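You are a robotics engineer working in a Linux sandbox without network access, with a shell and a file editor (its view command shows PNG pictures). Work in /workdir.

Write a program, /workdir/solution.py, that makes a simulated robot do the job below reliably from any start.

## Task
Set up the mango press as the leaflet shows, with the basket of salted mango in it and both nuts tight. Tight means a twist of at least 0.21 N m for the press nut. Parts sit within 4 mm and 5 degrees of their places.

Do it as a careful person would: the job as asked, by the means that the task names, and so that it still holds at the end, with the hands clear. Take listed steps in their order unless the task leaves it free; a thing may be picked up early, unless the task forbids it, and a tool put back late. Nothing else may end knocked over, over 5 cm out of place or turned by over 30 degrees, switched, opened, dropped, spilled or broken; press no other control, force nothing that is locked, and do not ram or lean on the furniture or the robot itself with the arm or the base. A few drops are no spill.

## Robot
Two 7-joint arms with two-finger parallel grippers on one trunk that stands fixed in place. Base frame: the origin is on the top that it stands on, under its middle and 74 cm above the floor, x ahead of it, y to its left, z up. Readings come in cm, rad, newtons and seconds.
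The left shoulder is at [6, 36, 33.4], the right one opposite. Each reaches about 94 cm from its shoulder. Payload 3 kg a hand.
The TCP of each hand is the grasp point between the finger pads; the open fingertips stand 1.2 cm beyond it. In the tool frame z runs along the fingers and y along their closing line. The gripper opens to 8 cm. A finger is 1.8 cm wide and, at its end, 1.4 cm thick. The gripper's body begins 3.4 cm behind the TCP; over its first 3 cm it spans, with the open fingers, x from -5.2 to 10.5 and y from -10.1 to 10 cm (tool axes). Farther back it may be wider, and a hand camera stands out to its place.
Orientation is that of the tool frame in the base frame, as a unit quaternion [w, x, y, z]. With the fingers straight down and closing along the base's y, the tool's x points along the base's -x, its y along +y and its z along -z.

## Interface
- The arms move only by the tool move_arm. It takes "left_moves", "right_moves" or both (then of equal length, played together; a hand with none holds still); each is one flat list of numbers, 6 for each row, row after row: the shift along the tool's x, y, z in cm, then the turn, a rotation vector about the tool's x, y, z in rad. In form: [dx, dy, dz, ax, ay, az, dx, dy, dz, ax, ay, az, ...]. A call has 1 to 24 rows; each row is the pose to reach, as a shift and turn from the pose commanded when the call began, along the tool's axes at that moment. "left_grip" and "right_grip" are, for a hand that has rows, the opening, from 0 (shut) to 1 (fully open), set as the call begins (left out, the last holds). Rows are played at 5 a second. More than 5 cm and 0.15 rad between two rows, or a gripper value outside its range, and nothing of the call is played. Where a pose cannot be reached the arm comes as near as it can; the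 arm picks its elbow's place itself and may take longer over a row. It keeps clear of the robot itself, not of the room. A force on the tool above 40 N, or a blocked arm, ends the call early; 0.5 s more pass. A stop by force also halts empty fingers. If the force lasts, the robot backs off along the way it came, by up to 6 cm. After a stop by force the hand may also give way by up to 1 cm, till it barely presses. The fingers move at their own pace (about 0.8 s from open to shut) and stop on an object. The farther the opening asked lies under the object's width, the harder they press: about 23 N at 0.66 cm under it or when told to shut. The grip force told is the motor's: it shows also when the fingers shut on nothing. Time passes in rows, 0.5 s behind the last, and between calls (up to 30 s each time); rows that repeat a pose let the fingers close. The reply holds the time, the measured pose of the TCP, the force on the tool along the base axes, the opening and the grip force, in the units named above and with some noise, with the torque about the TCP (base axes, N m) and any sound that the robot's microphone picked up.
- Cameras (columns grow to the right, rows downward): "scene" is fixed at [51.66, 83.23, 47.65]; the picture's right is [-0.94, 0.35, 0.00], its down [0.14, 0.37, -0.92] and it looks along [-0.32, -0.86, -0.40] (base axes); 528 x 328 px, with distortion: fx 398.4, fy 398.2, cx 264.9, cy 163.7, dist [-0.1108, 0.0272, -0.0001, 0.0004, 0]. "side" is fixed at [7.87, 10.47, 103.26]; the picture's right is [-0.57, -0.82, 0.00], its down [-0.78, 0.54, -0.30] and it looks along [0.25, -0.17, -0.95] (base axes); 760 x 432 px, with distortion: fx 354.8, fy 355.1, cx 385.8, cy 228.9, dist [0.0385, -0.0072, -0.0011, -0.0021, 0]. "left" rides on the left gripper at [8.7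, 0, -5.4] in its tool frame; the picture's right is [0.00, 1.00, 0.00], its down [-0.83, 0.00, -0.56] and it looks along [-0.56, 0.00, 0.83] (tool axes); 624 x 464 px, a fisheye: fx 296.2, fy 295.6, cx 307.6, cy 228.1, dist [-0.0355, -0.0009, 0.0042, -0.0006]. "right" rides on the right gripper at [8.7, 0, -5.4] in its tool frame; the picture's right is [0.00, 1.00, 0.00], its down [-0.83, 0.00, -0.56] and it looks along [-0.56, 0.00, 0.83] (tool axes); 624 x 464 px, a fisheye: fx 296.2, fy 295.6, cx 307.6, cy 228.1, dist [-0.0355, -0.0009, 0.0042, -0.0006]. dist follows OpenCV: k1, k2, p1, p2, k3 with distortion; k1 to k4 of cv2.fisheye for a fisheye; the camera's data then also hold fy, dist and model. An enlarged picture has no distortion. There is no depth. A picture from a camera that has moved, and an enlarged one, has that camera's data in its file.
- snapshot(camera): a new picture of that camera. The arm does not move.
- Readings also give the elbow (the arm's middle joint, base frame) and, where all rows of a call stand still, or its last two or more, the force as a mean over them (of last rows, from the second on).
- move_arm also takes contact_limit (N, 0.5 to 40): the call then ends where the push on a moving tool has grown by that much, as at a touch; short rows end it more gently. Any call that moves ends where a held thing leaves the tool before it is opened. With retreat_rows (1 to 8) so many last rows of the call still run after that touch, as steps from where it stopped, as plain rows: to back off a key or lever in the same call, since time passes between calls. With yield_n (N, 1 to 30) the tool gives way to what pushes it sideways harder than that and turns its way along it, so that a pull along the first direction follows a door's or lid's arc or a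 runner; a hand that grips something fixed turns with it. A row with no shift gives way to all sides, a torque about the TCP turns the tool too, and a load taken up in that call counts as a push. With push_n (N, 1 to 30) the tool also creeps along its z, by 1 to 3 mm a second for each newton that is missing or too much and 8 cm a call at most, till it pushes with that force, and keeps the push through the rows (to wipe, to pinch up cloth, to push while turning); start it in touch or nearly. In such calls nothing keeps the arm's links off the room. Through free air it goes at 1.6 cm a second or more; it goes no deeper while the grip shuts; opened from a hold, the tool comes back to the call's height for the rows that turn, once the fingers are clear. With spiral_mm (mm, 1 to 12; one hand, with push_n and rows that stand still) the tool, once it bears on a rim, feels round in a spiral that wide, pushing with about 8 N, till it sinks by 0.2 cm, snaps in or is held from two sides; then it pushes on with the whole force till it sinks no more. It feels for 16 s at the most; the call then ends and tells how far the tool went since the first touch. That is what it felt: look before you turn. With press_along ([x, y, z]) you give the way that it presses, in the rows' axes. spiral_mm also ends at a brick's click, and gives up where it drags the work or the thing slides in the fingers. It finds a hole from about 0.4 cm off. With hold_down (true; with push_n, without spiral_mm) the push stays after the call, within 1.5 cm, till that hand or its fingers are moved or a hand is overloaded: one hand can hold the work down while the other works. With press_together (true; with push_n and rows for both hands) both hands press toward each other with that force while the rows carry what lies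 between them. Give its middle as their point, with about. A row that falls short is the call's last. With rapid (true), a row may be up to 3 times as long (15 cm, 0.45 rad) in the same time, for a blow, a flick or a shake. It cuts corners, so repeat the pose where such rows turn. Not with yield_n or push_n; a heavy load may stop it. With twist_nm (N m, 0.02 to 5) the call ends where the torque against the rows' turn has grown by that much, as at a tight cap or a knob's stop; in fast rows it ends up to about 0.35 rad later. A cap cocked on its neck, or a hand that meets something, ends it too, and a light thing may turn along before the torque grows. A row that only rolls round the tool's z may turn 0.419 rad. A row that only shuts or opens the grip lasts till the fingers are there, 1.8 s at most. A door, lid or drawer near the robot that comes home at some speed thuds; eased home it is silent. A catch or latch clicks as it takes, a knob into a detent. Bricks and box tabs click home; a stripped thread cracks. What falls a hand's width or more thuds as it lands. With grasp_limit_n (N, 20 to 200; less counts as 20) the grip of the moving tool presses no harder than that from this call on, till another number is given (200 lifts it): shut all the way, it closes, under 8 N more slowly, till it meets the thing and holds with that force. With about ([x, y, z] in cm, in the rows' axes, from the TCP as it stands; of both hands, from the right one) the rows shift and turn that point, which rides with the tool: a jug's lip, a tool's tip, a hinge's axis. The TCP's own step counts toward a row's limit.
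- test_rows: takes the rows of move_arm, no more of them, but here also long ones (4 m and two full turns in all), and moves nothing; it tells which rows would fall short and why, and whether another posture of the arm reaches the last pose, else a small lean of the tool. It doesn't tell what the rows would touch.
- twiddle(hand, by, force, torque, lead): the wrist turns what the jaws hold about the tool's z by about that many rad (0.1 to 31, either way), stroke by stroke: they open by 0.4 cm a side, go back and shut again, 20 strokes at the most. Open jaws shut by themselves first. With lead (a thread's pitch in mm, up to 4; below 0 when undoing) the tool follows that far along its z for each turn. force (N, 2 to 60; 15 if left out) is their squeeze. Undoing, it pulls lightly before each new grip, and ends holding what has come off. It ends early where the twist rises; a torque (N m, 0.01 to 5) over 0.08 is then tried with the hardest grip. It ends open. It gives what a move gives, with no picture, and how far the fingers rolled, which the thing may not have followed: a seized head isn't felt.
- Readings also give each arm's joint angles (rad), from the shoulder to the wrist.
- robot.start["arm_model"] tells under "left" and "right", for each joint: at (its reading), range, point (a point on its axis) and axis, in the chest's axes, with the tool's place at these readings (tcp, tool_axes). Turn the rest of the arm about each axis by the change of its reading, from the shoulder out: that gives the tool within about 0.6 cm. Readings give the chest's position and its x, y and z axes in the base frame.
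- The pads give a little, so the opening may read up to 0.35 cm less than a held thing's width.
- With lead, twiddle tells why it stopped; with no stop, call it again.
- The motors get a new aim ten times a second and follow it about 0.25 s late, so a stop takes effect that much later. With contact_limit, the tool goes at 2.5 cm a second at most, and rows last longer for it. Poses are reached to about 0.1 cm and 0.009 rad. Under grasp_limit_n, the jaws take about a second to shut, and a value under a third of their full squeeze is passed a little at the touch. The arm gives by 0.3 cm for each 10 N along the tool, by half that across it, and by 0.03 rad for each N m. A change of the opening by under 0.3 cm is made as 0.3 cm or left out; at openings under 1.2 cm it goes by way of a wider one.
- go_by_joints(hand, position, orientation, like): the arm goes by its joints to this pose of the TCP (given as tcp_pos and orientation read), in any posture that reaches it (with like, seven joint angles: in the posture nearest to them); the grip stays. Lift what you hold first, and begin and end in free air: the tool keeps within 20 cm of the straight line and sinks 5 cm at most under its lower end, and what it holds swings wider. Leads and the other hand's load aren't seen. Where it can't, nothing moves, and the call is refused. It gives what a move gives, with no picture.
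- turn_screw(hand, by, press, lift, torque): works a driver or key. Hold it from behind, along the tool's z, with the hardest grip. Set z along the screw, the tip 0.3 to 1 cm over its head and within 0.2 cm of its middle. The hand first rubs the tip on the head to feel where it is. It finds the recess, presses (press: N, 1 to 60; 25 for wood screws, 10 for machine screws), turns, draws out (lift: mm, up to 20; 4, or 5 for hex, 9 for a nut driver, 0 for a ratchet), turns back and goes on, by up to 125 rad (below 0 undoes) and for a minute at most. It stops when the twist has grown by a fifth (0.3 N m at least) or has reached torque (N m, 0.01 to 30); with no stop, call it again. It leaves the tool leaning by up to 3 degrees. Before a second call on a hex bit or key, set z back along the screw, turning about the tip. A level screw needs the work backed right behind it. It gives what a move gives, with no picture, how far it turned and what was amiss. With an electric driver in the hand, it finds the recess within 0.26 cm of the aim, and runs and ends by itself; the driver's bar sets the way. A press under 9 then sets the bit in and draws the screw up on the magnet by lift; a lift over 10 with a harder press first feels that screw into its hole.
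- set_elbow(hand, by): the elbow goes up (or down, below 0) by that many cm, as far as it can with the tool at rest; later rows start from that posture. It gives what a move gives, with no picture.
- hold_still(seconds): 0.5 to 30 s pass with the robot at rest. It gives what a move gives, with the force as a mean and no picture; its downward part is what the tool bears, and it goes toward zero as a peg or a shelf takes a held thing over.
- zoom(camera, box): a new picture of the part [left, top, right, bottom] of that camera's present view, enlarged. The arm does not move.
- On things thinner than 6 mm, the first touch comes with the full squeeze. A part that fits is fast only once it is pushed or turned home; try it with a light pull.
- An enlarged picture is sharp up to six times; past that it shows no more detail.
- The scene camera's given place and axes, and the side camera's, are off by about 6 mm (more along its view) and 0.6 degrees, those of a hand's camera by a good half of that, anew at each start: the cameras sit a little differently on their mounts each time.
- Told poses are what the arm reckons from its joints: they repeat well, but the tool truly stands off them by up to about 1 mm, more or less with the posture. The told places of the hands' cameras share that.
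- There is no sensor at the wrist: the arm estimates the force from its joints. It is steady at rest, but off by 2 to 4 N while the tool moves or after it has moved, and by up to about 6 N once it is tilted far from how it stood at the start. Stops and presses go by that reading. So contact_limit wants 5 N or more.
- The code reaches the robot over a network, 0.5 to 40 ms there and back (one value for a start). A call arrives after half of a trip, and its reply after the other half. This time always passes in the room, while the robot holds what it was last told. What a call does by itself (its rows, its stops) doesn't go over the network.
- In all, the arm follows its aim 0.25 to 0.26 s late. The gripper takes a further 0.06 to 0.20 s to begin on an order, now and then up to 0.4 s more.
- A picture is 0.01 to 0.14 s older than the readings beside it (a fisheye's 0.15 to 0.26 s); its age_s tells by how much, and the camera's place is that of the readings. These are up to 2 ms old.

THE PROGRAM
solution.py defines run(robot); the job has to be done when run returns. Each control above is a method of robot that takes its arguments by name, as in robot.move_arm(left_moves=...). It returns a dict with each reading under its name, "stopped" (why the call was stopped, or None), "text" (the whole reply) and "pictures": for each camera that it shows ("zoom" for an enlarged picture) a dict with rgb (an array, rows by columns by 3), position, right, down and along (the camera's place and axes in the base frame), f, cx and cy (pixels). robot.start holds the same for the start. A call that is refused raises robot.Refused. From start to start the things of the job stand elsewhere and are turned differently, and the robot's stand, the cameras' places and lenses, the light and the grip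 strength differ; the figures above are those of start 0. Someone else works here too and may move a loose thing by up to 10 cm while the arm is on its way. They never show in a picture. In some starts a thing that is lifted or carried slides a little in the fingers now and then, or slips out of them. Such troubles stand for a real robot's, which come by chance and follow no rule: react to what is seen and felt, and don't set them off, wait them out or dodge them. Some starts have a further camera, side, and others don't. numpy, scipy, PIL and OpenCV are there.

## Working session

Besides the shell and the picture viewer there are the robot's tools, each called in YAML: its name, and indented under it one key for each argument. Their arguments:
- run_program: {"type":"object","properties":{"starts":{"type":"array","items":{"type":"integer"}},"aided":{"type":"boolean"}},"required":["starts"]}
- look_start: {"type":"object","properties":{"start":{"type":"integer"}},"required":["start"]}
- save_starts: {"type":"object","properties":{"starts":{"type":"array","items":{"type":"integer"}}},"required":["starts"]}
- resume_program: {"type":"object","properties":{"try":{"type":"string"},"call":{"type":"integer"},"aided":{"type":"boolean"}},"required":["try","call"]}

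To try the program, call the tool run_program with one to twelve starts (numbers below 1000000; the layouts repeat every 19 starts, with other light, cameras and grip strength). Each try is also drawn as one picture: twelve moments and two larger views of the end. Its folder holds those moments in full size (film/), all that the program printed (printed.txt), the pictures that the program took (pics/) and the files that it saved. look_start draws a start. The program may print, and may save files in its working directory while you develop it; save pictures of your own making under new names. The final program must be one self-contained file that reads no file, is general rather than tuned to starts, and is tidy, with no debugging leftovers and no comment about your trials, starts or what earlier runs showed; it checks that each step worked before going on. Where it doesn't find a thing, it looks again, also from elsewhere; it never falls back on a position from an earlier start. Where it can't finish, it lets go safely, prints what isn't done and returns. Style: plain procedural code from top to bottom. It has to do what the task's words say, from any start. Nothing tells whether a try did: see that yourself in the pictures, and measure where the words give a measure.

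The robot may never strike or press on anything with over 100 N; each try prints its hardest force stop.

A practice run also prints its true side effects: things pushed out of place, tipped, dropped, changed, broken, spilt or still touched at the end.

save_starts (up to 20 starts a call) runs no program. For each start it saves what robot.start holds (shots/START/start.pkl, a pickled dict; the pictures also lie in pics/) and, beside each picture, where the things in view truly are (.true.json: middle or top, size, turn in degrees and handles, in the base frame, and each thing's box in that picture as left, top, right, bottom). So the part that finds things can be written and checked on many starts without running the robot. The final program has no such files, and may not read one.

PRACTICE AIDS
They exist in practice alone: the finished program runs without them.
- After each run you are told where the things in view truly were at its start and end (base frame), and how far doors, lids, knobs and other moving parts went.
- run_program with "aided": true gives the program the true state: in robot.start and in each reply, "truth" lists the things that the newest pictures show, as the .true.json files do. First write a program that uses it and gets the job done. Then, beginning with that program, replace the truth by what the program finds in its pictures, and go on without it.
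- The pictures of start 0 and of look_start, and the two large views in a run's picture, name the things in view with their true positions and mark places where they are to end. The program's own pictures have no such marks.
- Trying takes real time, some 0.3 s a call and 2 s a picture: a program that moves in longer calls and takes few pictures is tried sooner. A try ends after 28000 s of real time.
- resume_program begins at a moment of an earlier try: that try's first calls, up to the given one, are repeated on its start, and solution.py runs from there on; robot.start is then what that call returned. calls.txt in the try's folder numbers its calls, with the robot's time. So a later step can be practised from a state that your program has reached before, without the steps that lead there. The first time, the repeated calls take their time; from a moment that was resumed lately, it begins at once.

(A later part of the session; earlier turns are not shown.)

```bash
cd /workdir; cat > tbl.py <<'E'
import pickle,json,glob,sys
for s in [int(a) for a in sys.argv[1:]]:
    d=pickle.load(open(f'shots/{s}/start.pkl','rb'))
    T={}
    for f in glob.glob(f'shots/{s}/pics/*.true.json'):
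        for t in json.load(open(f))['things']:
            T[(t['name'],str(t['centre']))]=t
    print(s,len(d['pictures']),' '.join(f"{t['name'].split()[-1]}({t['centre'][0]},{t['centre'][1]},{t['yaw']:.0f})" for k,t in sorted(T.items())))
E
python3 tbl.py $(seq 0 18)
python3 -c "
import cv2,numpy as np
ims=[cv2.resize(cv2.imread(f'shots/{s}/pics/000_side.png'),(500,300)) for s in range(19)]+[np.zeros((300,500,3),np.uint8)]
cv2.imwrite('m.png',np.vstack([np.hstack(ims[i*4:i*4+4]) for i in range(5)]))
ims=[cv2.resize(cv2.imread(f'shots/{s}/pics/000_scene.png'),(500,300)) for s in range(19)]+[np.zeros((300,500,3),np.uint8)]
cv2.imwrite('m2.png',np.vstack([np.hstack(ims[i*4:i*4+4]) for i in range(5)]))
"
```

```text
0 4 dish(38.2,22.8,-90) basket(38.8,-16.2,-90) leaflet(58.2,4.0,-86) bar(23.8,-18.9,-90) bed(33.0,3.3,-90) nut(28.8,-26.6,44) nut(41.6,-27.4,-121) plate(26.0,23.5,113) block(41.0,32.1,-174)
1 4 dish(38.2,22.8,-90) basket(38.8,-16.2,-90) leaflet(58.2,2.5,-95) bar(23.8,-18.9,-90) nut(22.0,-1.2,27) nut(31.2,-11.7,-154) plate(27.1,23.9,-175) block(26.8,33.9,39)
2 4 dish(38.2,17.8,-90) basket(38.8,-21.2,-90) leaflet(59.6,3.6,-95) bar(23.8,-23.9,-90) nut(28.6,-21.6,-103) nut(40.9,-32.0,-165) plate(23.8,16.2,-34) block(23.0,27.1,-172)
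3 4 dish(38.2,22.8,-90) basket(38.8,-16.2,-90) leaflet(56.8,-4.5,-89) bar(23.8,-18.9,-90) bed(33.0,3.3,-90) nut(22.4,-3.8,80) nut(30.5,-25.7,-90) board(33.0,3.3,-90) plate(26.0,21.8,-90) block(22.2,13.8,-158)
4 4 dish(38.2,22.8,-90) basket(40.3,-16.1,-113) leaflet(58.7,0.0,-87) bar(23.8,-18.9,-90) bed(33.0,3.3,-90) nut(29.5,-23.6,-26) nut(39.0,-26.3,78) board(33.0,3.3,-90) plate(24.0,22.7,83) block(21.3,32.7,-58)
5 4 dish(38.2,22.8,-90) basket(38.8,-16.2,-90) leaflet(57.9,9.7,-89) bar(23.8,-26.6,55) bed(33.0,3.3,-90) nut(23.1,-2.6,125) nut(33.6,-26.1,171) board(33.0,3.3,-90) plate(26.5,19.8,81) block(22.1,10.9,-45)
6 4 dish(38.2,22.8,-90) basket(38.8,-16.2,-90) leaflet(59.0,4.2,-83) bar(23.8,-18.9,-90) nut(31.7,-20.8,176) nut(39.6,-23.9,-145) plate(24.7,23.6,31) block(39.0,32.4,145)
7 4 dish(38.2,22.8,-90) basket(38.8,-16.2,-90) leaflet(57.4,3.0,-92) bar(23.8,-18.9,-90) bed(33.0,3.3,-90) nut(30.9,-20.9,-31) nut(39.6,-27.1,117) board(33.0,3.3,-90) plate(21.6,22.0,5) block(26.0,31.6,-90)
8 4 dish(38.2,22.8,-90) basket(37.4,-15.3,-90) leaflet(57.7,9.5,-93) bar(23.8,-18.9,-90) nut(28.5,-24.0,-171) nut(30.0,-13.2,-90) plate(21.7,21.8,29) block(37.6,32.8,-131)
9 4 dish(38.2,12.8,-90) basket(38.8,-26.2,-90) leaflet(58.6,3.4,-87) bar(23.8,-28.9,-90) bed(33.0,-6.7,-90) nut(31.5,-28.1,119) nut(43.3,-35.7,-82) board(33.0,-6.7,-90) plate(27.5,13.2,171) block(38.3,21.9,-70)
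10 4 dish(38.2,22.8,-90) basket(38.8,-16.2,-90) leaflet(60.9,-3.4,-92) bar(23.8,-18.9,-90) bed(33.0,3.3,-90) nut(34.3,-27.3,17) nut(39.4,-23.5,-87) board(33.0,3.3,-90) plate(26.7,23.2,-23) block(31.5,33.4,51)
11 4 dish(38.2,22.8,-90) basket(38.8,-16.2,-90) leaflet(58.7,5.7,-96) bar(23.8,-18.9,-90) bed(33.0,3.3,-90) nut(30.5,-25.7,-90) nut(37.7,-23.8,-67) board(33.0,3.3,-90) plate(21.6,28.7,-34) block(35.7,32.5,153)
12 4 dish(38.2,22.8,-90) basket(38.8,-16.2,-90) leaflet(58.2,11.3,-93) bar(21.7,-26.1,-48) nut(23.9,-10.8,155) nut(39.2,-25.6,177) plate(23.4,20.7,-173) block(35.0,33.3,157)
13 4 dish(33.2,22.8,-90) basket(33.8,-16.2,-90) leaflet(53.8,-8.0,-89) bar(18.8,-18.9,-90) bed(28.0,3.3,-90) nut(17.1,-2.5,-106) nut(33.3,-26.8,42) board(28.0,3.3,-90) plate(21.0,21.8,-90) block(32.0,32.7,-116)
14 4 dish(38.2,22.8,-90) basket(37.4,-14.4,-169) leaflet(60.2,10.0,-89) bar(23.8,-18.9,-90) bed(33.0,3.3,-90) nut(30.0,-13.2,-90) nut(36.2,-24.8,3) board(33.0,3.3,-90) plate(21.8,23.0,33) block(21.2,13.2,-67)
15 4 dish(33.2,17.8,-90) basket(33.8,-21.2,-90) leaflet(55.2,6.1,-89) bar(18.8,-23.9,-90) nut(18.0,1.6,104) nut(24.5,-32.1,87) plate(21.0,16.8,-90) block(20.0,24.3,-76)
16 4 dish(38.4,22.0,11) basket(38.8,-16.2,-90) leaflet(60.6,-4.4,-91) bar(23.8,-18.9,-90) bed(33.0,3.3,-90) nut(29.8,-21.4,-150) nut(30.0,-13.2,-90) board(33.0,3.3,-90) plate(23.4,21.2,-5) block(21.9,10.6,175)
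17 4 dish(33.2,12.8,-90) basket(33.8,-26.2,-90) leaflet(54.1,-7.9,-91) bar(18.8,-28.9,-90) bed(28.0,-6.7,-90) nut(23.4,-32.7,-110) nut(23.7,-26.8,-123) board(28.0,-6.7,-90) plate(17.0,18.1,-179) block(32.9,23.5,46)
18 4 dish(33.2,27.8,-90) basket(33.7,-9.5,-111) leaflet(55.3,9.6,-90) bar(17.3,-17.4,109) bed(28.0,8.3,-90) nut(25.0,-12.5,-75) nut(31.4,-22.1,158) board(28.0,8.3,-90) plate(22.2,24.8,-76) block(31.6,37.1,-137)
```

View /workdir/m.png

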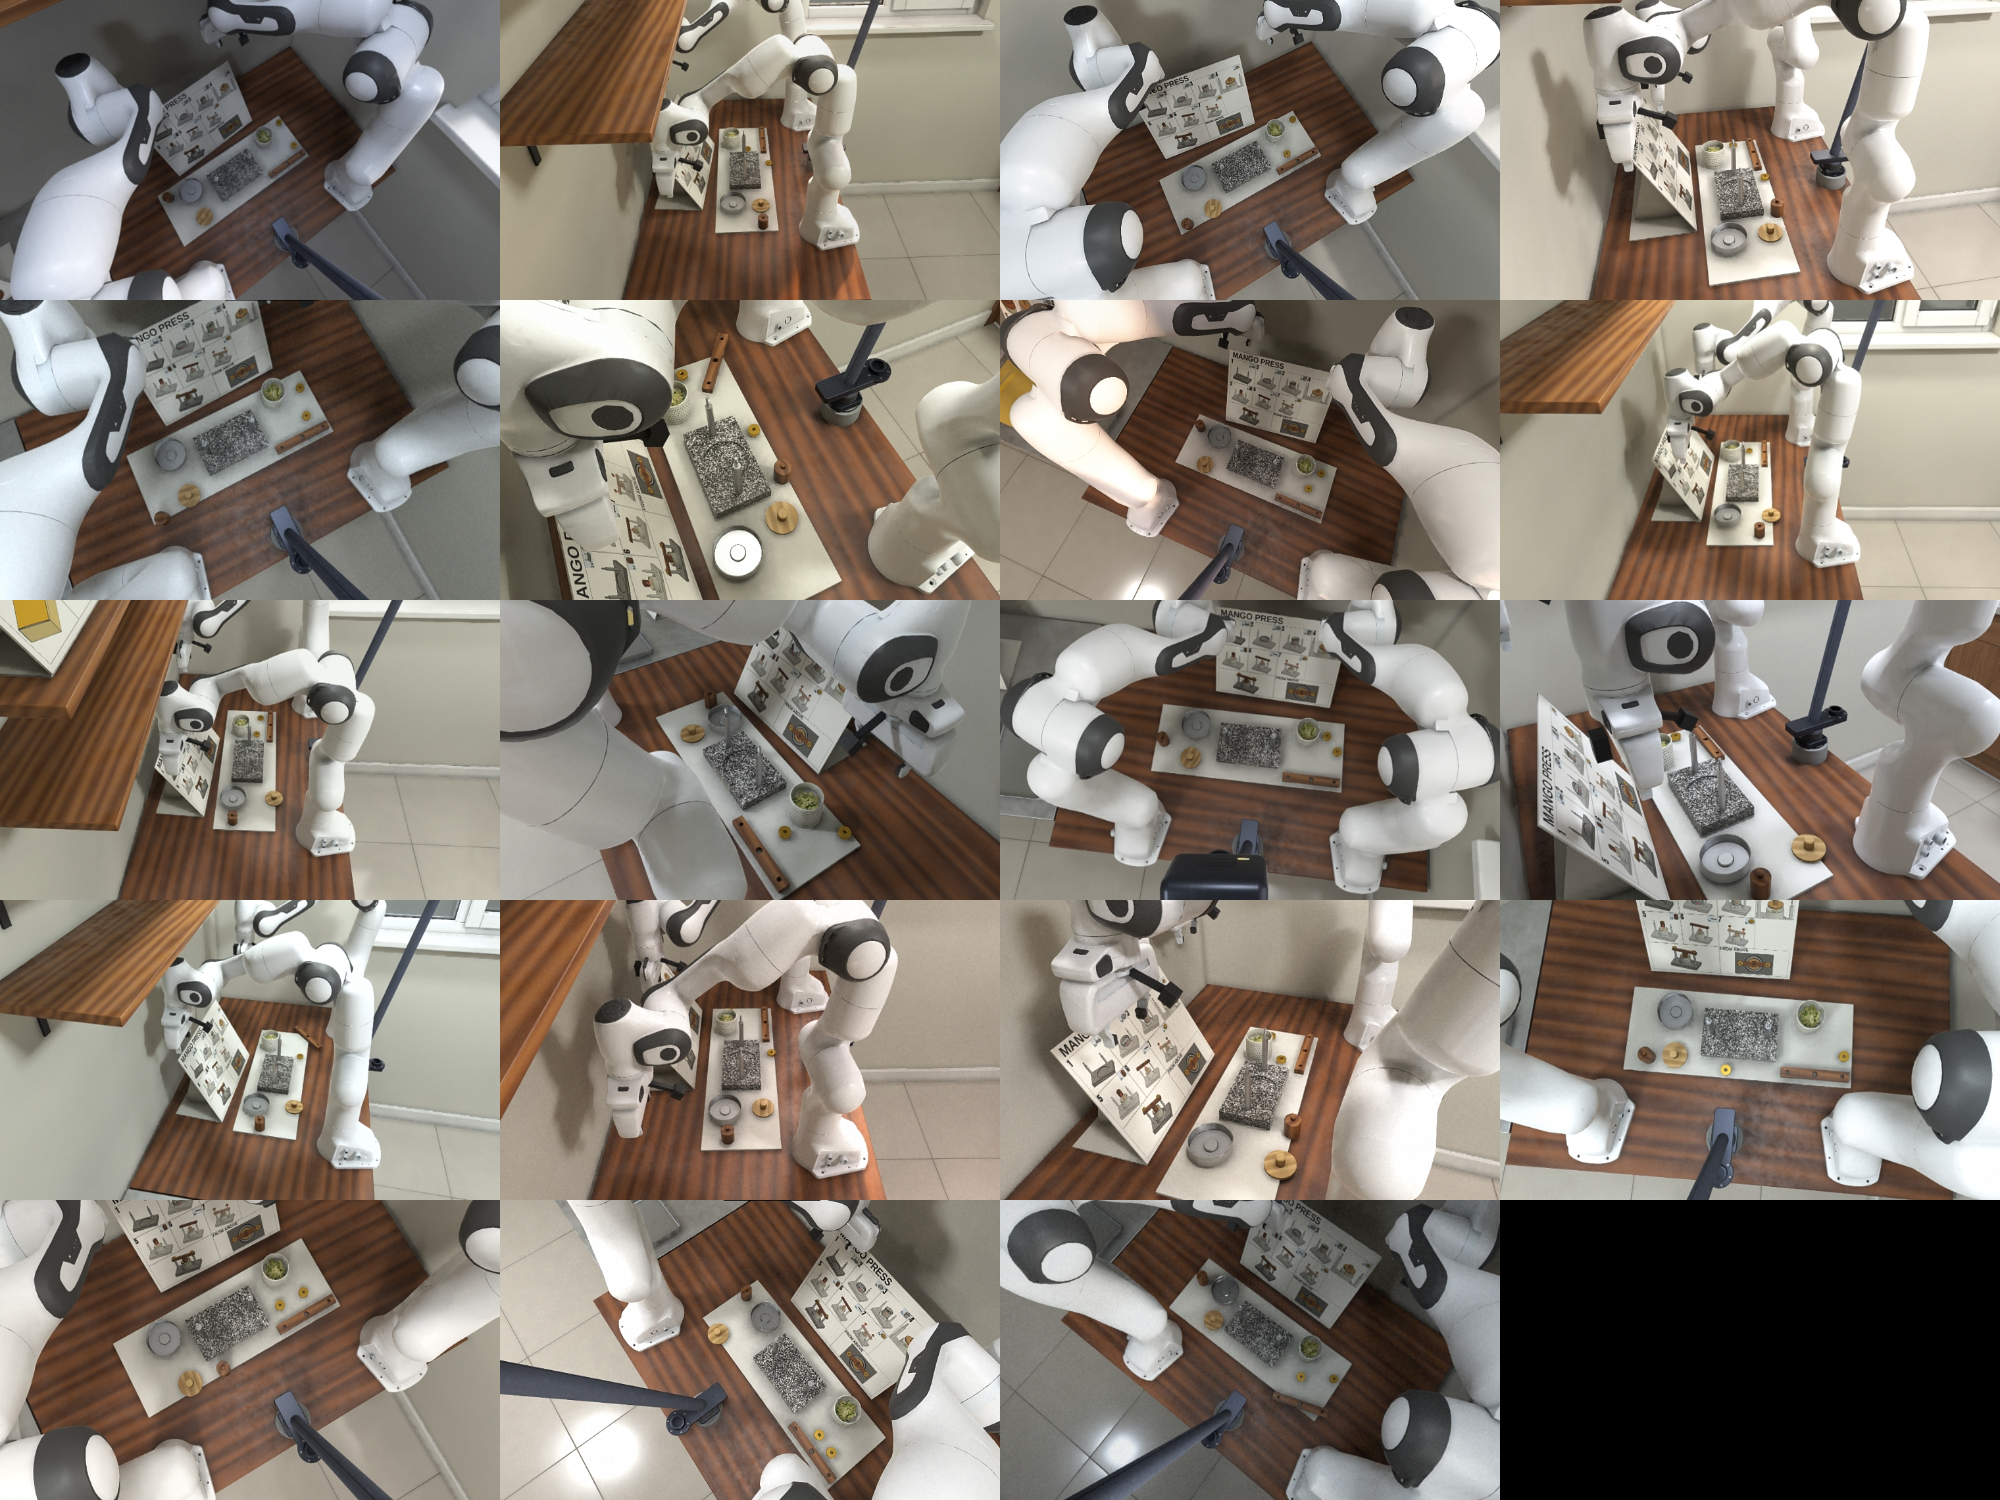

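View /workdir/m2.png

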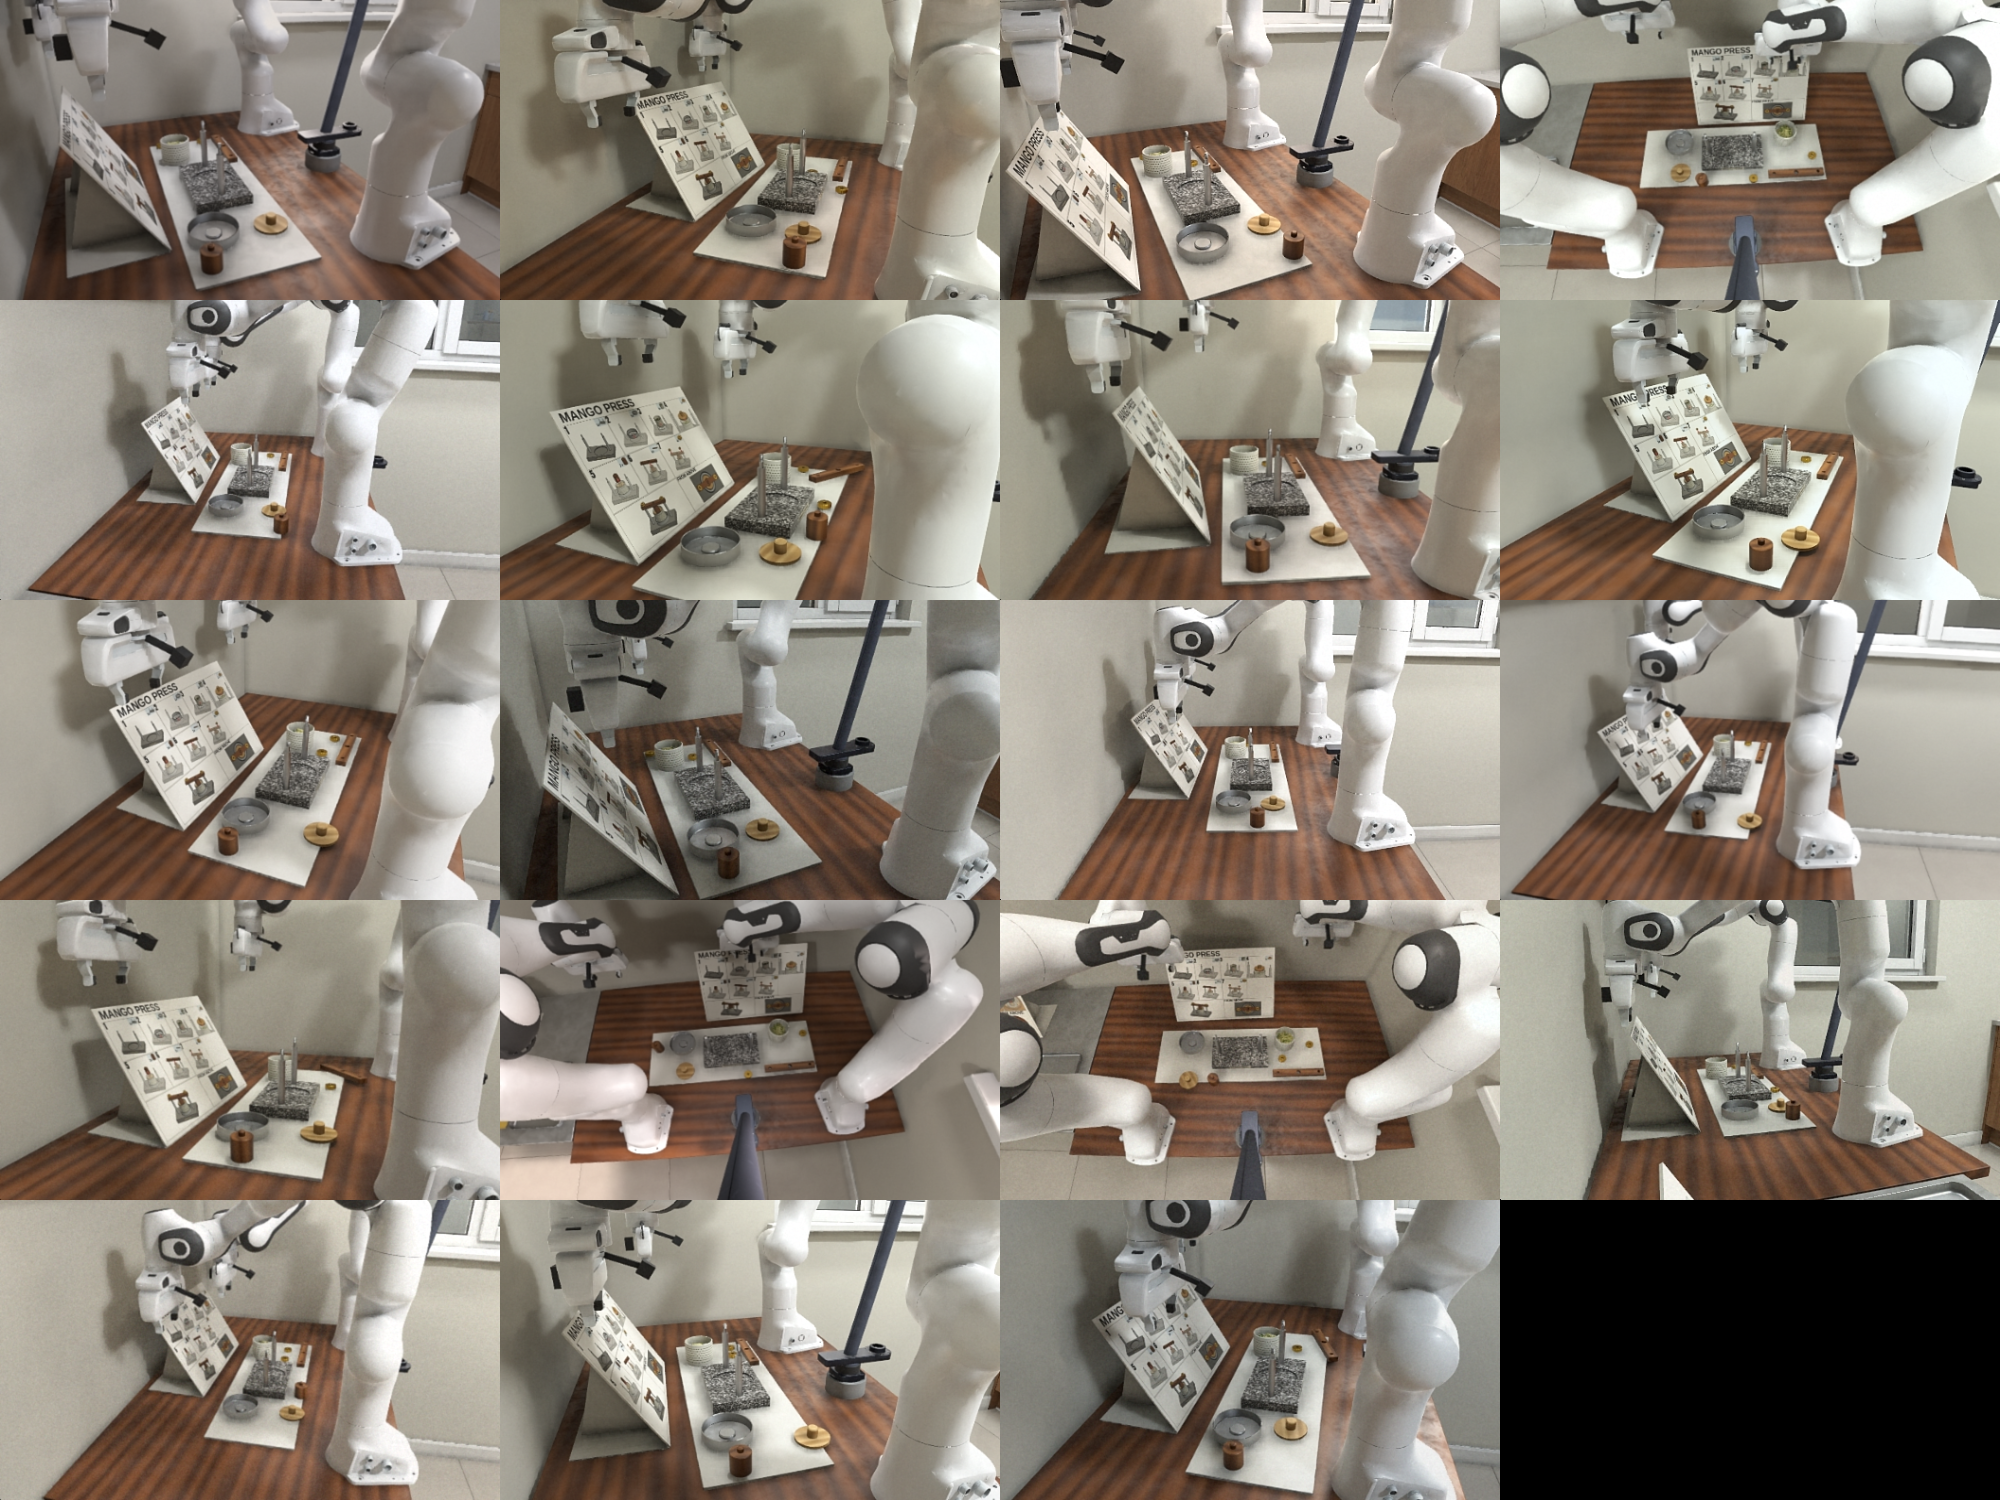

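```bash
cd /workdir; cat > lib0.py <<'E'
import numpy as np, cv2, pickle
from scipy.spatial.transform import Rotation as Rot
S={}
def note(r):
    S['r']=r
    return r
def pose(h):
    r=S['r']; q=r[h+'_orientation']
    return np.array(r[h+'_tcp_pos'],float), Rot.from_quat([q[1],q[2],q[3],q[0]]).as_matrix()
DOWN=np.diag([-1.,1,-1])
def down(yaw=0,pitch=0):
    return Rot.from_euler('z',yaw,degrees=True).as_matrix()@Rot.from_euler('y',-pitch,degrees=True).as_matrix()@DOWN
def move(robot,h,p,R=None,step=4.0,rstep=0.14,grip=None,**kw):
    p=np.array(p,float)
    while True:
        p0,R0=pose(h)
        if R is None: R=R0
        d=R0.T@(p-p0); w=Rot.from_matrix(R0.T@R).as_rotvec()
        n=max(1,int(np.ceil(max(np.linalg.norm(d)/step,np.linalg.norm(w)/rstep))))
        rows=[]
        for i in range(1,min(n,24)+1): rows+=list(d*i/n)+list(w*i/n)
        a={h+'_moves':[float(x) for x in rows]}
        if grip is not None: a[h+'_grip']=grip
        r=note(robot.move_arm(**a,**kw))
        if n<=24 or r['stopped']: break
    print(h,'->',np.round(p,2),'got',r[h+'_tcp_pos'],r['stopped'],'F',r[h+'_wrist_force'],'T',r[h+'_wrist_torque'],'o',r[h+'_opening'],r[h+'_gripper_force'],'pics',list(r.get('pictures',{})))
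    return r
def save(name,pic):
    cv2.imwrite(name+'.png',pic['rgb'][:,:,::-1]); pickle.dump(pic,open(name+'.pkl','wb'))
def snap(robot,cam,name):
    r=note(robot.snapshot(camera=cam)); save(name,r['pictures'][cam]); return r['pictures'][cam]
def zoom(robot,cam,box,name):
    r=note(robot.zoom(camera=cam,box=[int(b) for b in box])); p=r['pictures']['zoom']; save(name,p); print({k:(v if k!='rgb' else v.shape) for k,v in p.items()}); return p
E
cat lib0.py > solution.py; cat >> solution.py <<'E'
def run(robot):
    note(robot.start)
    for h,y in (('left',28),('right',-35)):
        p,R=pose(h)
        move(robot,h,[p[0],p[1],max(p[2],34)])
        r=move(robot,h,[38,y,34],down())
    print(r['text'])
    move(robot,'left',[42,4,30],down(0,10))
    snap(robot,'left','leaf')
    zoom(robot,'left',[120,60,500,340],'leafz')
    zoom(robot,'left',[120,60,310,200],'leafz1')
    zoom(robot,'left',[310,60,500,200],'leafz2')
    zoom(robot,'left',[120,190,310,340],'leafz3')
    zoom(robot,'left',[310,190,500,340],'leafz4')
    move(robot,'left',[27,3.3,28],down())
    snap(robot,'left','bed')
    zoom(robot,'left',[160,100,460,320],'bedz')
    move(robot,'left',[27,26,20],down())
    snap(robot,'left','lparts')
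    zoom(robot,'left',[160,50,460,320],'lpartsz')
    move(robot,'left',[30,30,30],down())
    move(robot,'right',[28,-22,20],down())
    snap(robot,'right','rparts')
    zoom(robot,'right',[160,50,460,320],'rpartsz')
E
```

```text
(no output)
```

run_program:
  starts: [0]
  aided: true

```text
start 0: the program crashed; ended at 10 s after 11 calls; force stops 0; side effects: none; picture: runs/002_start0/film.png
truly, at the start (base frame, cm): brine dish middle [38.2, 22.8, 2.1], turned -90.0 degrees; mango basket middle [38.8, -16.2, 4.3], turned -90.0 degrees; pressing plate middle [26.0, 23.5, 2.3], turned 113.0 degrees; pressure block middle [41.0, 32.1, 3.5], turned -174.0 degrees; press bar middle [23.8, -18.9, 1.6], turned -90.0 degrees; press nut middle [28.8, -26.6, 1.5], turned 44.0 degrees; press nut middle [41.6, -27.4, 1.5], turned -121.0 degrees; mango press leaflet middle [58.2, 4.0, 13.3], turned -86.0 degrees; press bed middle [33.0, 3.3, 8.6], turned -90.0 degrees
truly, at the end (base frame, cm): brine dish middle [38.2, 22.8, 2.1], turned -90.0 degrees; mango basket middle [38.8, -16.2, 4.3], turned -90.0 degrees; pressing plate middle [26.0, 23.5, 2.3], turned 113.0 degrees; pressure block middle [41.0, 32.1, 3.5], turned -174.0 degrees; press bar middle [23.8, -18.9, 1.6], turned -90.0 degrees; press nut middle [28.8, -26.6, 1.5], turned 44.0 degrees; press nut middle [41.6, -27.4, 1.5], turned -121.0 degrees; mango press leaflet middle [58.2, 4.0, 13.3], turned -86.0 degrees; press bed middle [33.0, 3.3, 8.6], turned -90.0 degrees; press work board middle [33.0, 3.3, 0.4], turned -90.0 degrees
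 [-8.11, 38.11, 62.8]
right_tcp_pos: [38.07, -34.96, 34.0]
right_orientation: [0.0, 0.0, 1.0, 0.0]
right_wrist_force: [-0.4, 0.4, -0.3]
right_wrist_torque: [-0.22, -0.14, -0.15]
right_opening: 8.0
right_gripper_force: 0.0
right_joint angles: [0.084, -0.742, -0.047, 2.717, -0.035, 1.166, 0.063]
right_elbow: [-9.21, -37.7, 62.3]
right joints allow a turn about the tool's z of: [2.967, -4.712]
chest position: [-0.0, 0.01, 33.41]
chest axes: [[1.0, 0.0, 0.0], [0.0, 1.0, 0.0], [0.0, 0.0, 1.0]]
left -> [42.  4. 30.] got [42.04, 3.94, 30.04] None F [-0.2, 0.6, -0.7] T [-0.1, -0.02, -0.06] o 8.0 0.1 pics []
{'position': array([32.53,  3.9 , 33.86]), 'right': array([ 0.0015,  1.    , -0.0019]), 'down': array([7.159e-01, 2.000e-04, 6.982e-01]), 'along': array([ 0.6982, -0.0024, -0.7159]), 'f': 344.3, 'cx': 305.9, 'cy': 367.4, 'age_s': 0.249, 'rgb': (624, 624, 3)}
{'position': array([32.51,  3.88, 33.85]), 'right': array([ 0.0016,  1.    , -0.0012]), 'down': array([ 7.162e-01, -4.000e-04,  6.978e-01]), 'along': array([ 0.6978, -0.002 , -0.7163]), 'f': 694.7, 'cx': 617.6, 'cy': 622.2, 'age_s': 0.233, 'rgb': (624, 624, 3)}
{'position': array([32.53,  3.87, 33.83]), 'right': array([ 0.0019,  1.    , -0.0011]), 'down': array([ 7.160e-01, -6.000e-04,  6.981e-01]), 'along': array([ 0.6981, -0.0021, -0.716 ]), 'f': 681.9, 'cx': -5.7, 'cy': 619.9, 'age_s': 0.249, 'rgb': (624, 624, 3)}
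{'position': array([32.56,  3.88, 33.8 ]), 'right': array([ 0.0018,  1.    , -0.0011]), 'down': array([ 7.162e-01, -5.000e-04,  6.979e-01]), 'along': array([ 0.6979, -0.002 , -0.7162]), 'f': 767.7, 'cx': 617.2, 'cy': 186.2, 'age_s': 0.223, 'rgb': (624, 624, 3)}
{'position': array([32.59,  3.86, 33.79]), 'right': array([ 0.0014,  1.    , -0.001 ]), 'down': array([ 7.164e-01, -4.000e-04,  6.977e-01]), 'along': array([ 0.6977, -0.0017, -0.7164]), 'f': 755.9, 'cx': -6.4, 'cy': 186.8, 'age_s': 0.249, 'rgb': (624, 624, 3)}
Traceback (most recent call last):
  File "solution.py", line 48, in run
    move(robot,'left',[27,3.3,28],down())
    ~~~~^^^^^^^^^^^^^^^^^^^^^^^^^^^^^^^^^
  File "solution.py", line 16, in move
    p0,R0=pose(h)
          ~~~~^^^
  File "solution.py", line 8, in pose
    r=S['r']; q=r[h+'_orientation']
                ~^^^^^^^^^^^^^^^^^^
KeyError: 'left_orientation'
```

```bash
cd /workdir; ls . runs/002_start0 runs/002_start0/*/; cat runs/002_start0/calls.txt; head -30 runs/002_start0/printed.txt
```

```text
.:
lib0.py
m.png
m2.png
pics
runs
shots
solution.py
start0
tbl.py

runs/002_start0:
calls.txt
film
film.png
leaf.pkl
leaf.png
leafz.pkl
leafz.png
leafz1.pkl
leafz1.png
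leafz2.pkl
leafz2.png
leafz3.pkl
leafz3.png
leafz4.pkl
leafz4.png
pics
printed.txt
solution.py

runs/002_start0/film/:
00_0s.png
01_0s.png
02_0s.png
03_7s.png
04_7s.png
05_7s.png
06_7s.png
07_7s.png
08_7s.png
09_10s.png
10_10s.png
11_10s.png

runs/002_start0/pics/:
000_left.json
000_left.png
000_right.json
000_right.png
000_scene.json
000_scene.png
000_side.json
000_side.png
007_left.json
007_left.png
008_zoom.json
008_zoom.png
009_zoom.json
009_zoom.png
010_zoom.json
010_zoom.png
011_zoom.json
011_zoom.png
012_zoom.json
012_zoom.png
1 1.3 s move_arm
2 3.6 s move_arm
3 4.3 s move_arm
4 7.4 s move_arm
5 9.4 s move_arm
6 9.4 s snapshot
7 9.5 s zoom
8 9.5 s zoom
9 9.6 s zoom
10 9.6 s zoom
11 9.7 s zoom
left -> [55.   22.8  34.52] got [55.0, 22.8, 34.52] None F [-0.1, 0.0, 0.1] T [0.01, 0.0, -0.01] o 8.0 0.1 pics []
left -> [38. 28. 34.] got [38.03, 27.99, 34.0] None F [0.0, -0.5, -0.7] T [-0.06, -0.03, -0.04] o 8.0 0.0 pics []
right -> [ 66.39 -19.6   35.13] got [66.39, -19.6, 35.13] None F [-0.4, 0.1, 0.2] T [-0.1, -0.12, -0.1] o 8.0 0.0 pics []
right -> [ 38. -35.  34.] got [38.07, -34.96, 34.0] None F [-0.4, 0.4, -0.3] T [-0.22, -0.14, -0.15] o 8.0 0.0 pics []
time_s: 7.4
left_tcp_pos: [38.02, 28.01, 34.0]
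left_orientation: [0.0, 0.0, 1.0, 0.0]
left_wrist_force: [0.4, -0.3, -0.1]
left_wrist_torque: [-0.11, 0.04, -0.03]
left_opening: 8.0
left_gripper_force: 0.0
left_joint angles: [0.18, -0.707, 0.059, 2.695, 0.042, 1.152, 0.208]
left_elbow: [-8.11, 38.11, 62.8]
right_tcp_pos: [38.07, -34.96, 34.0]
right_orientation: [0.0, 0.0, 1.0, 0.0]
right_wrist_force: [-0.4, 0.4, -0.3]
right_wrist_torque: [-0.22, -0.14, -0.15]
right_opening: 8.0
right_gripper_force: 0.0
right_joint angles: [0.084, -0.742, -0.047, 2.717, -0.035, 1.166, 0.063]
right_elbow: [-9.21, -37.7, 62.3]
right joints allow a turn about the tool's z of: [2.967, -4.712]
chest position: [-0.0, 0.01, 33.41]
chest axes: [[1.0, 0.0, 0.0], [0.0, 1.0, 0.0], [0.0, 0.0, 1.0]]
left -> [42.  4. 30.] got [42.04, 3.94, 30.04] None F [-0.2, 0.6, -0.7] T [-0.1, -0.02, -0.06] o 8.0 0.1 pics []
{'position': array([32.53,  3.9 , 33.86]), 'right': array([ 0.0015,  1.    , -0.0019]), 'down': array([7.159e-01, 2.000e-04, 6.982e-01]), 'along': array([ 0.6982, -0.0024, -0.7159]), 'f': 344.3, 'cx': 305.9, 'cy': 367.4, 'age_s': 0.249, 'rgb': (624, 624, 3)}
{'position': array([32.51,  3.88, 33.85]), 'right': array([ 0.0016,  1.    , -0.0012]), 'down': array([ 7.162e-01, -4.000e-04,  6.978e-01]), 'along': array([ 0.6978, -0.002 , -0.7163]), 'f': 694.7, 'cx': 617.6, 'cy': 622.2, 'age_s': 0.233, 'rgb': (624, 624, 3)}
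{'position': array([32.53,  3.87, 33.83]), 'right': array([ 0.0019,  1.    , -0.0011]), 'down': array([ 7.160e-01, -6.000e-04,  6.981e-01]), 'along': array([ 0.6981, -0.0021, -0.716 ]), 'f': 681.9, 'cx': -5.7, 'cy': 619.9, 'age_s': 0.249, 'rgb': (624, 624, 3)}
{'position': array([32.56,  3.88, 33.8 ]), 'right': array([ 0.0018,  1.    , -0.0011]), 'down': array([ 7.162e-01, -5.000e-04,  6.979e-01]), 'along': array([ 0.6979, -0.002 , -0.7162]), 'f': 767.7, 'cx': 617.2, 'cy': 186.2, 'age_s': 0.223, 'rgb': (624, 624, 3)}
{'position': array([32.59,  3.86, 33.79]), 'right': array([ 0.0014,  1.    , -0.001 ]), 'down': array([ 7.164e-01, -4.000e-04,  6.977e-01]), 'along': array([ 0.6977, -0.0017, -0.7164]), 'f': 755.9, 'cx': -6.4, 'cy': 186.8, 'age_s': 0.249, 'rgb': (624, 624, 3)}
```

```bash
cd /workdir/runs/002_start0; python3 -c "
import cv2,numpy as np
a=[cv2.imread(f'leafz{i}.png') for i in (1,2,3,4)]
m=np.vstack([np.hstack(a[:2]),np.hstack(a[2:])])
cv2.imwrite('/workdir/m.png',m[::-1,::-1])
cv2.imwrite('/workdir/m2.png',np.hstack([cv2.imread('leafz.png')[::-1,::-1],cv2.copyMakeBorder(cv2.imread('leaf.png')[::-1,::-1],0,160,0,0,0)]))
"
```

```text
(no output)
```

View /workdir/m.png

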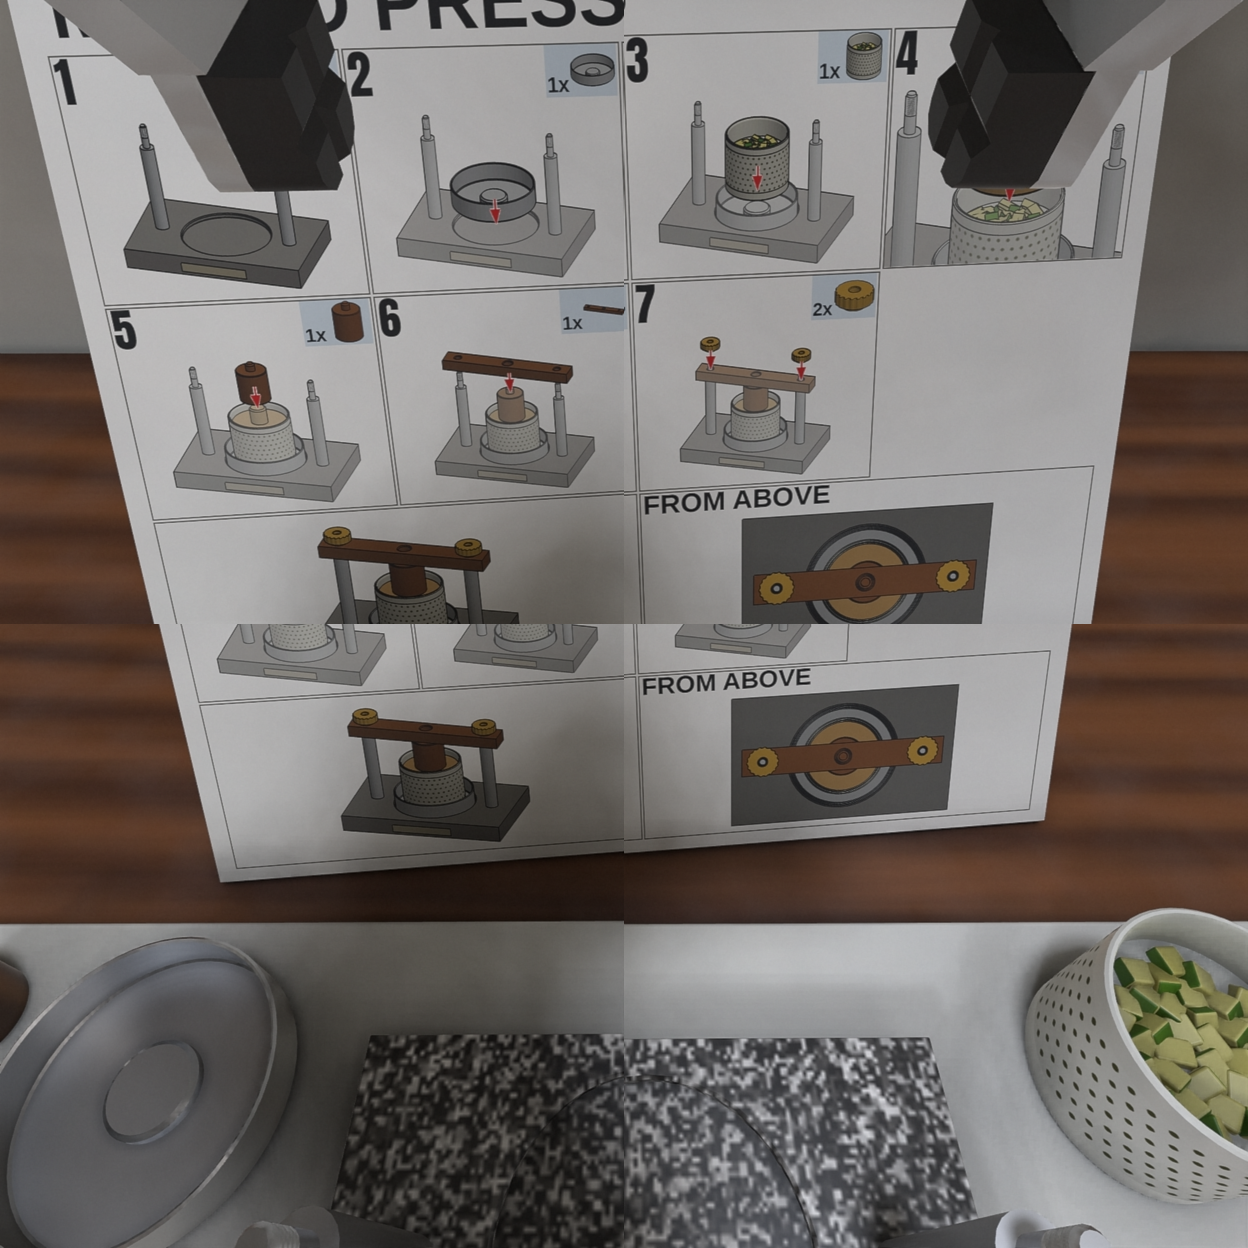

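View /workdir/m2.png

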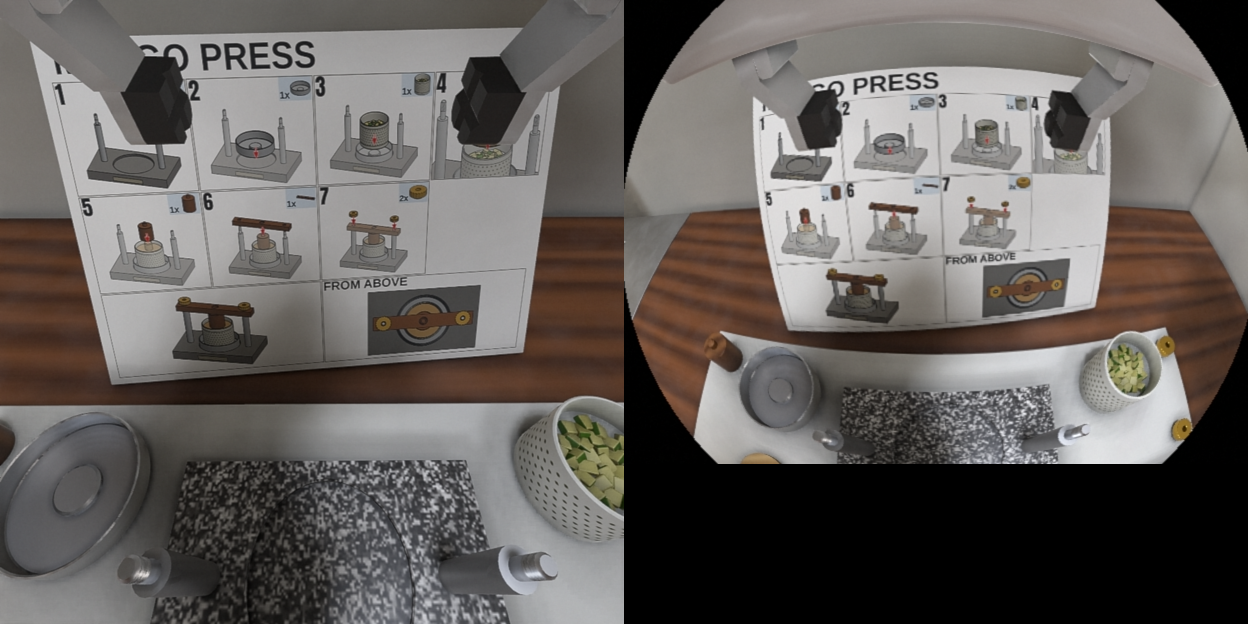

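```bash
cd /workdir; python3 - <<'E'
s=open('lib0.py').read()
s=s.replace("""    S['r']=r
    return r""","""    if 'left_tcp_pos' in r: S['r']=r
    return r""")
s=s.replace("; print({k:(v if k!='rgb' else v.shape) for k,v in p.items()})","")
s+='''
def project(pic,P):
    P=np.atleast_2d(P)-np.array(pic['position'])
    c=np.stack([P@np.array(pic[k]) for k in ('right','down','along')],-1)
    if pic.get('model')=='fisheye':
        r=np.hypot(c[...,0],c[...,1]); t=np.arctan2(r,c[...,2]); k=pic['dist']
        td=t*(1+k[0]*t**2+k[1]*t**4+k[2]*t**6+k[3]*t**8); s=td/np.maximum(r,1e-9)
        x,y=c[...,0]*s,c[...,1]*s
    else:
        x,y=c[...,0]/c[...,2],c[...,1]/c[...,2]
        if 'dist' in pic and pic['dist'] is not None:
            k1,k2,p1,p2,k3=pic['dist']; r2=x*x+y*y; g=1+k1*r2+k2*r2**2+k3*r2**3
            x,y=x*g+2*p1*x*y+p2*(r2+2*x*x),y*g+p1*(r2+2*y*y)+2*p2*x*y
    return np.stack([pic['cx']+pic['f']*x,pic['cy']+pic.get('fy',pic['f'])*y],-1)
def handcam(robot,h):
    pic=dict(robot.start['pictures'][h]); r=robot.start; q=r[h+'_orientation']
    p0=np.array(r[h+'_tcp_pos']); R0=Rot.from_quat([q[1],q[2],q[3],q[0]]).as_matrix()
    p,R=pose(h); M=R@R0.T
    pic['position']=p+M@(pic['position']-p0)
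    for k in ('right','down','along'): pic[k]=M@pic[k]
    return pic
def zoom_at(robot,h,c,rad,name):
    cam=handcam(robot,h); c=np.array(c,float); u=project(cam,c)[0]
    s=cam['f']*rad/np.linalg.norm(c-cam['position'])
    box=[max(0,u[0]-s),max(0,u[1]-s),min(623,u[0]+s),min(463,u[1]+s)]
    return zoom(robot,h,box,name)
'''
open('lib0.py','w').write(s)
E
cat lib0.py > solution.py; cat >> solution.py <<'E'
def run(robot):
    note(robot.start)
    for h,y in (('left',28),('right',-35)):
        p,R=pose(h)
        r=move(robot,h,[38,y,34],down())
    move(robot,'left',[48,3.3,36],down())
    move(robot,'left',[48,3.3,36],down(0,25))
    zoom_at(robot,'left',[58,-11,20],8,'leaf4')
    move(robot,'left',[38,3.3,30],down())
    zoom_at(robot,'left',[33,3.3,8],14,'bed_top')
    move(robot,'left',[38,10.8,24],down())
    zoom_at(robot,'left',[33,10.8,15],2.5,'post_top')
    move(robot,'left',[42,22.8,20],down())
    zoom_at(robot,'left',[38.2,22.8,2],7,'dish_top')
    zoom_at(robot,'left',[26,23.5,2],5,'plate_top')
    zoom_at(robot,'left',[41,32.1,3],5,'block_top')
    snap(robot,'left','l1')
    move(robot,'left',[32,32,20],down())
    move(robot,'left',[32,42,14],down(-90,0))
    snap(robot,'left','l2')
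    move(robot,'left',[32,42,9],down(-90,25))
    snap(robot,'left','l3')
    zoom_at(robot,'left',[38.2,22.8,2],7,'dish_side')
    zoom_at(robot,'left',[26,23.5,2],5,'plate_side')
    zoom_at(robot,'left',[41,32.1,3],5,'block_side')
    zoom_at(robot,'left',[33,3.3,8],12,'bed_side')
    move(robot,'left',[32,36,30],down(0,0))
    move(robot,'right',[42,-16.2,24],down())
    snap(robot,'right','r1')
    zoom_at(robot,'right',[38.8,-16.2,5],6,'basket_top')
    zoom_at(robot,'right',[41.6,-27.4,1.5],3,'nut_top1')
    move(robot,'right',[31,-22,18],down())
    snap(robot,'right','r2')
    zoom_at(robot,'right',[23.8,-18.9,2],12,'bar_top')
    zoom_at(robot,'right',[28.8,-26.6,1.5],3,'nut_top2')
    zoom_at(robot,'right',[38.8,-16.2,5],7,'basket_side')
    move(robot,'right',[31,-22,26],down())
    move(robot,'right',[27,0,26],down())
    move(robot,'right',[24,0,16],down(0,10))
    snap(robot,'right','r3')
    zoom_at(robot,'right',[33,3.3,9],13,'bed_front')
    zoom_at(robot,'right',[33,-4.3,15],3,'post_front')
    move(robot,'right',[24,0,26],down(0,0))
E
```

```text
(no output)
```

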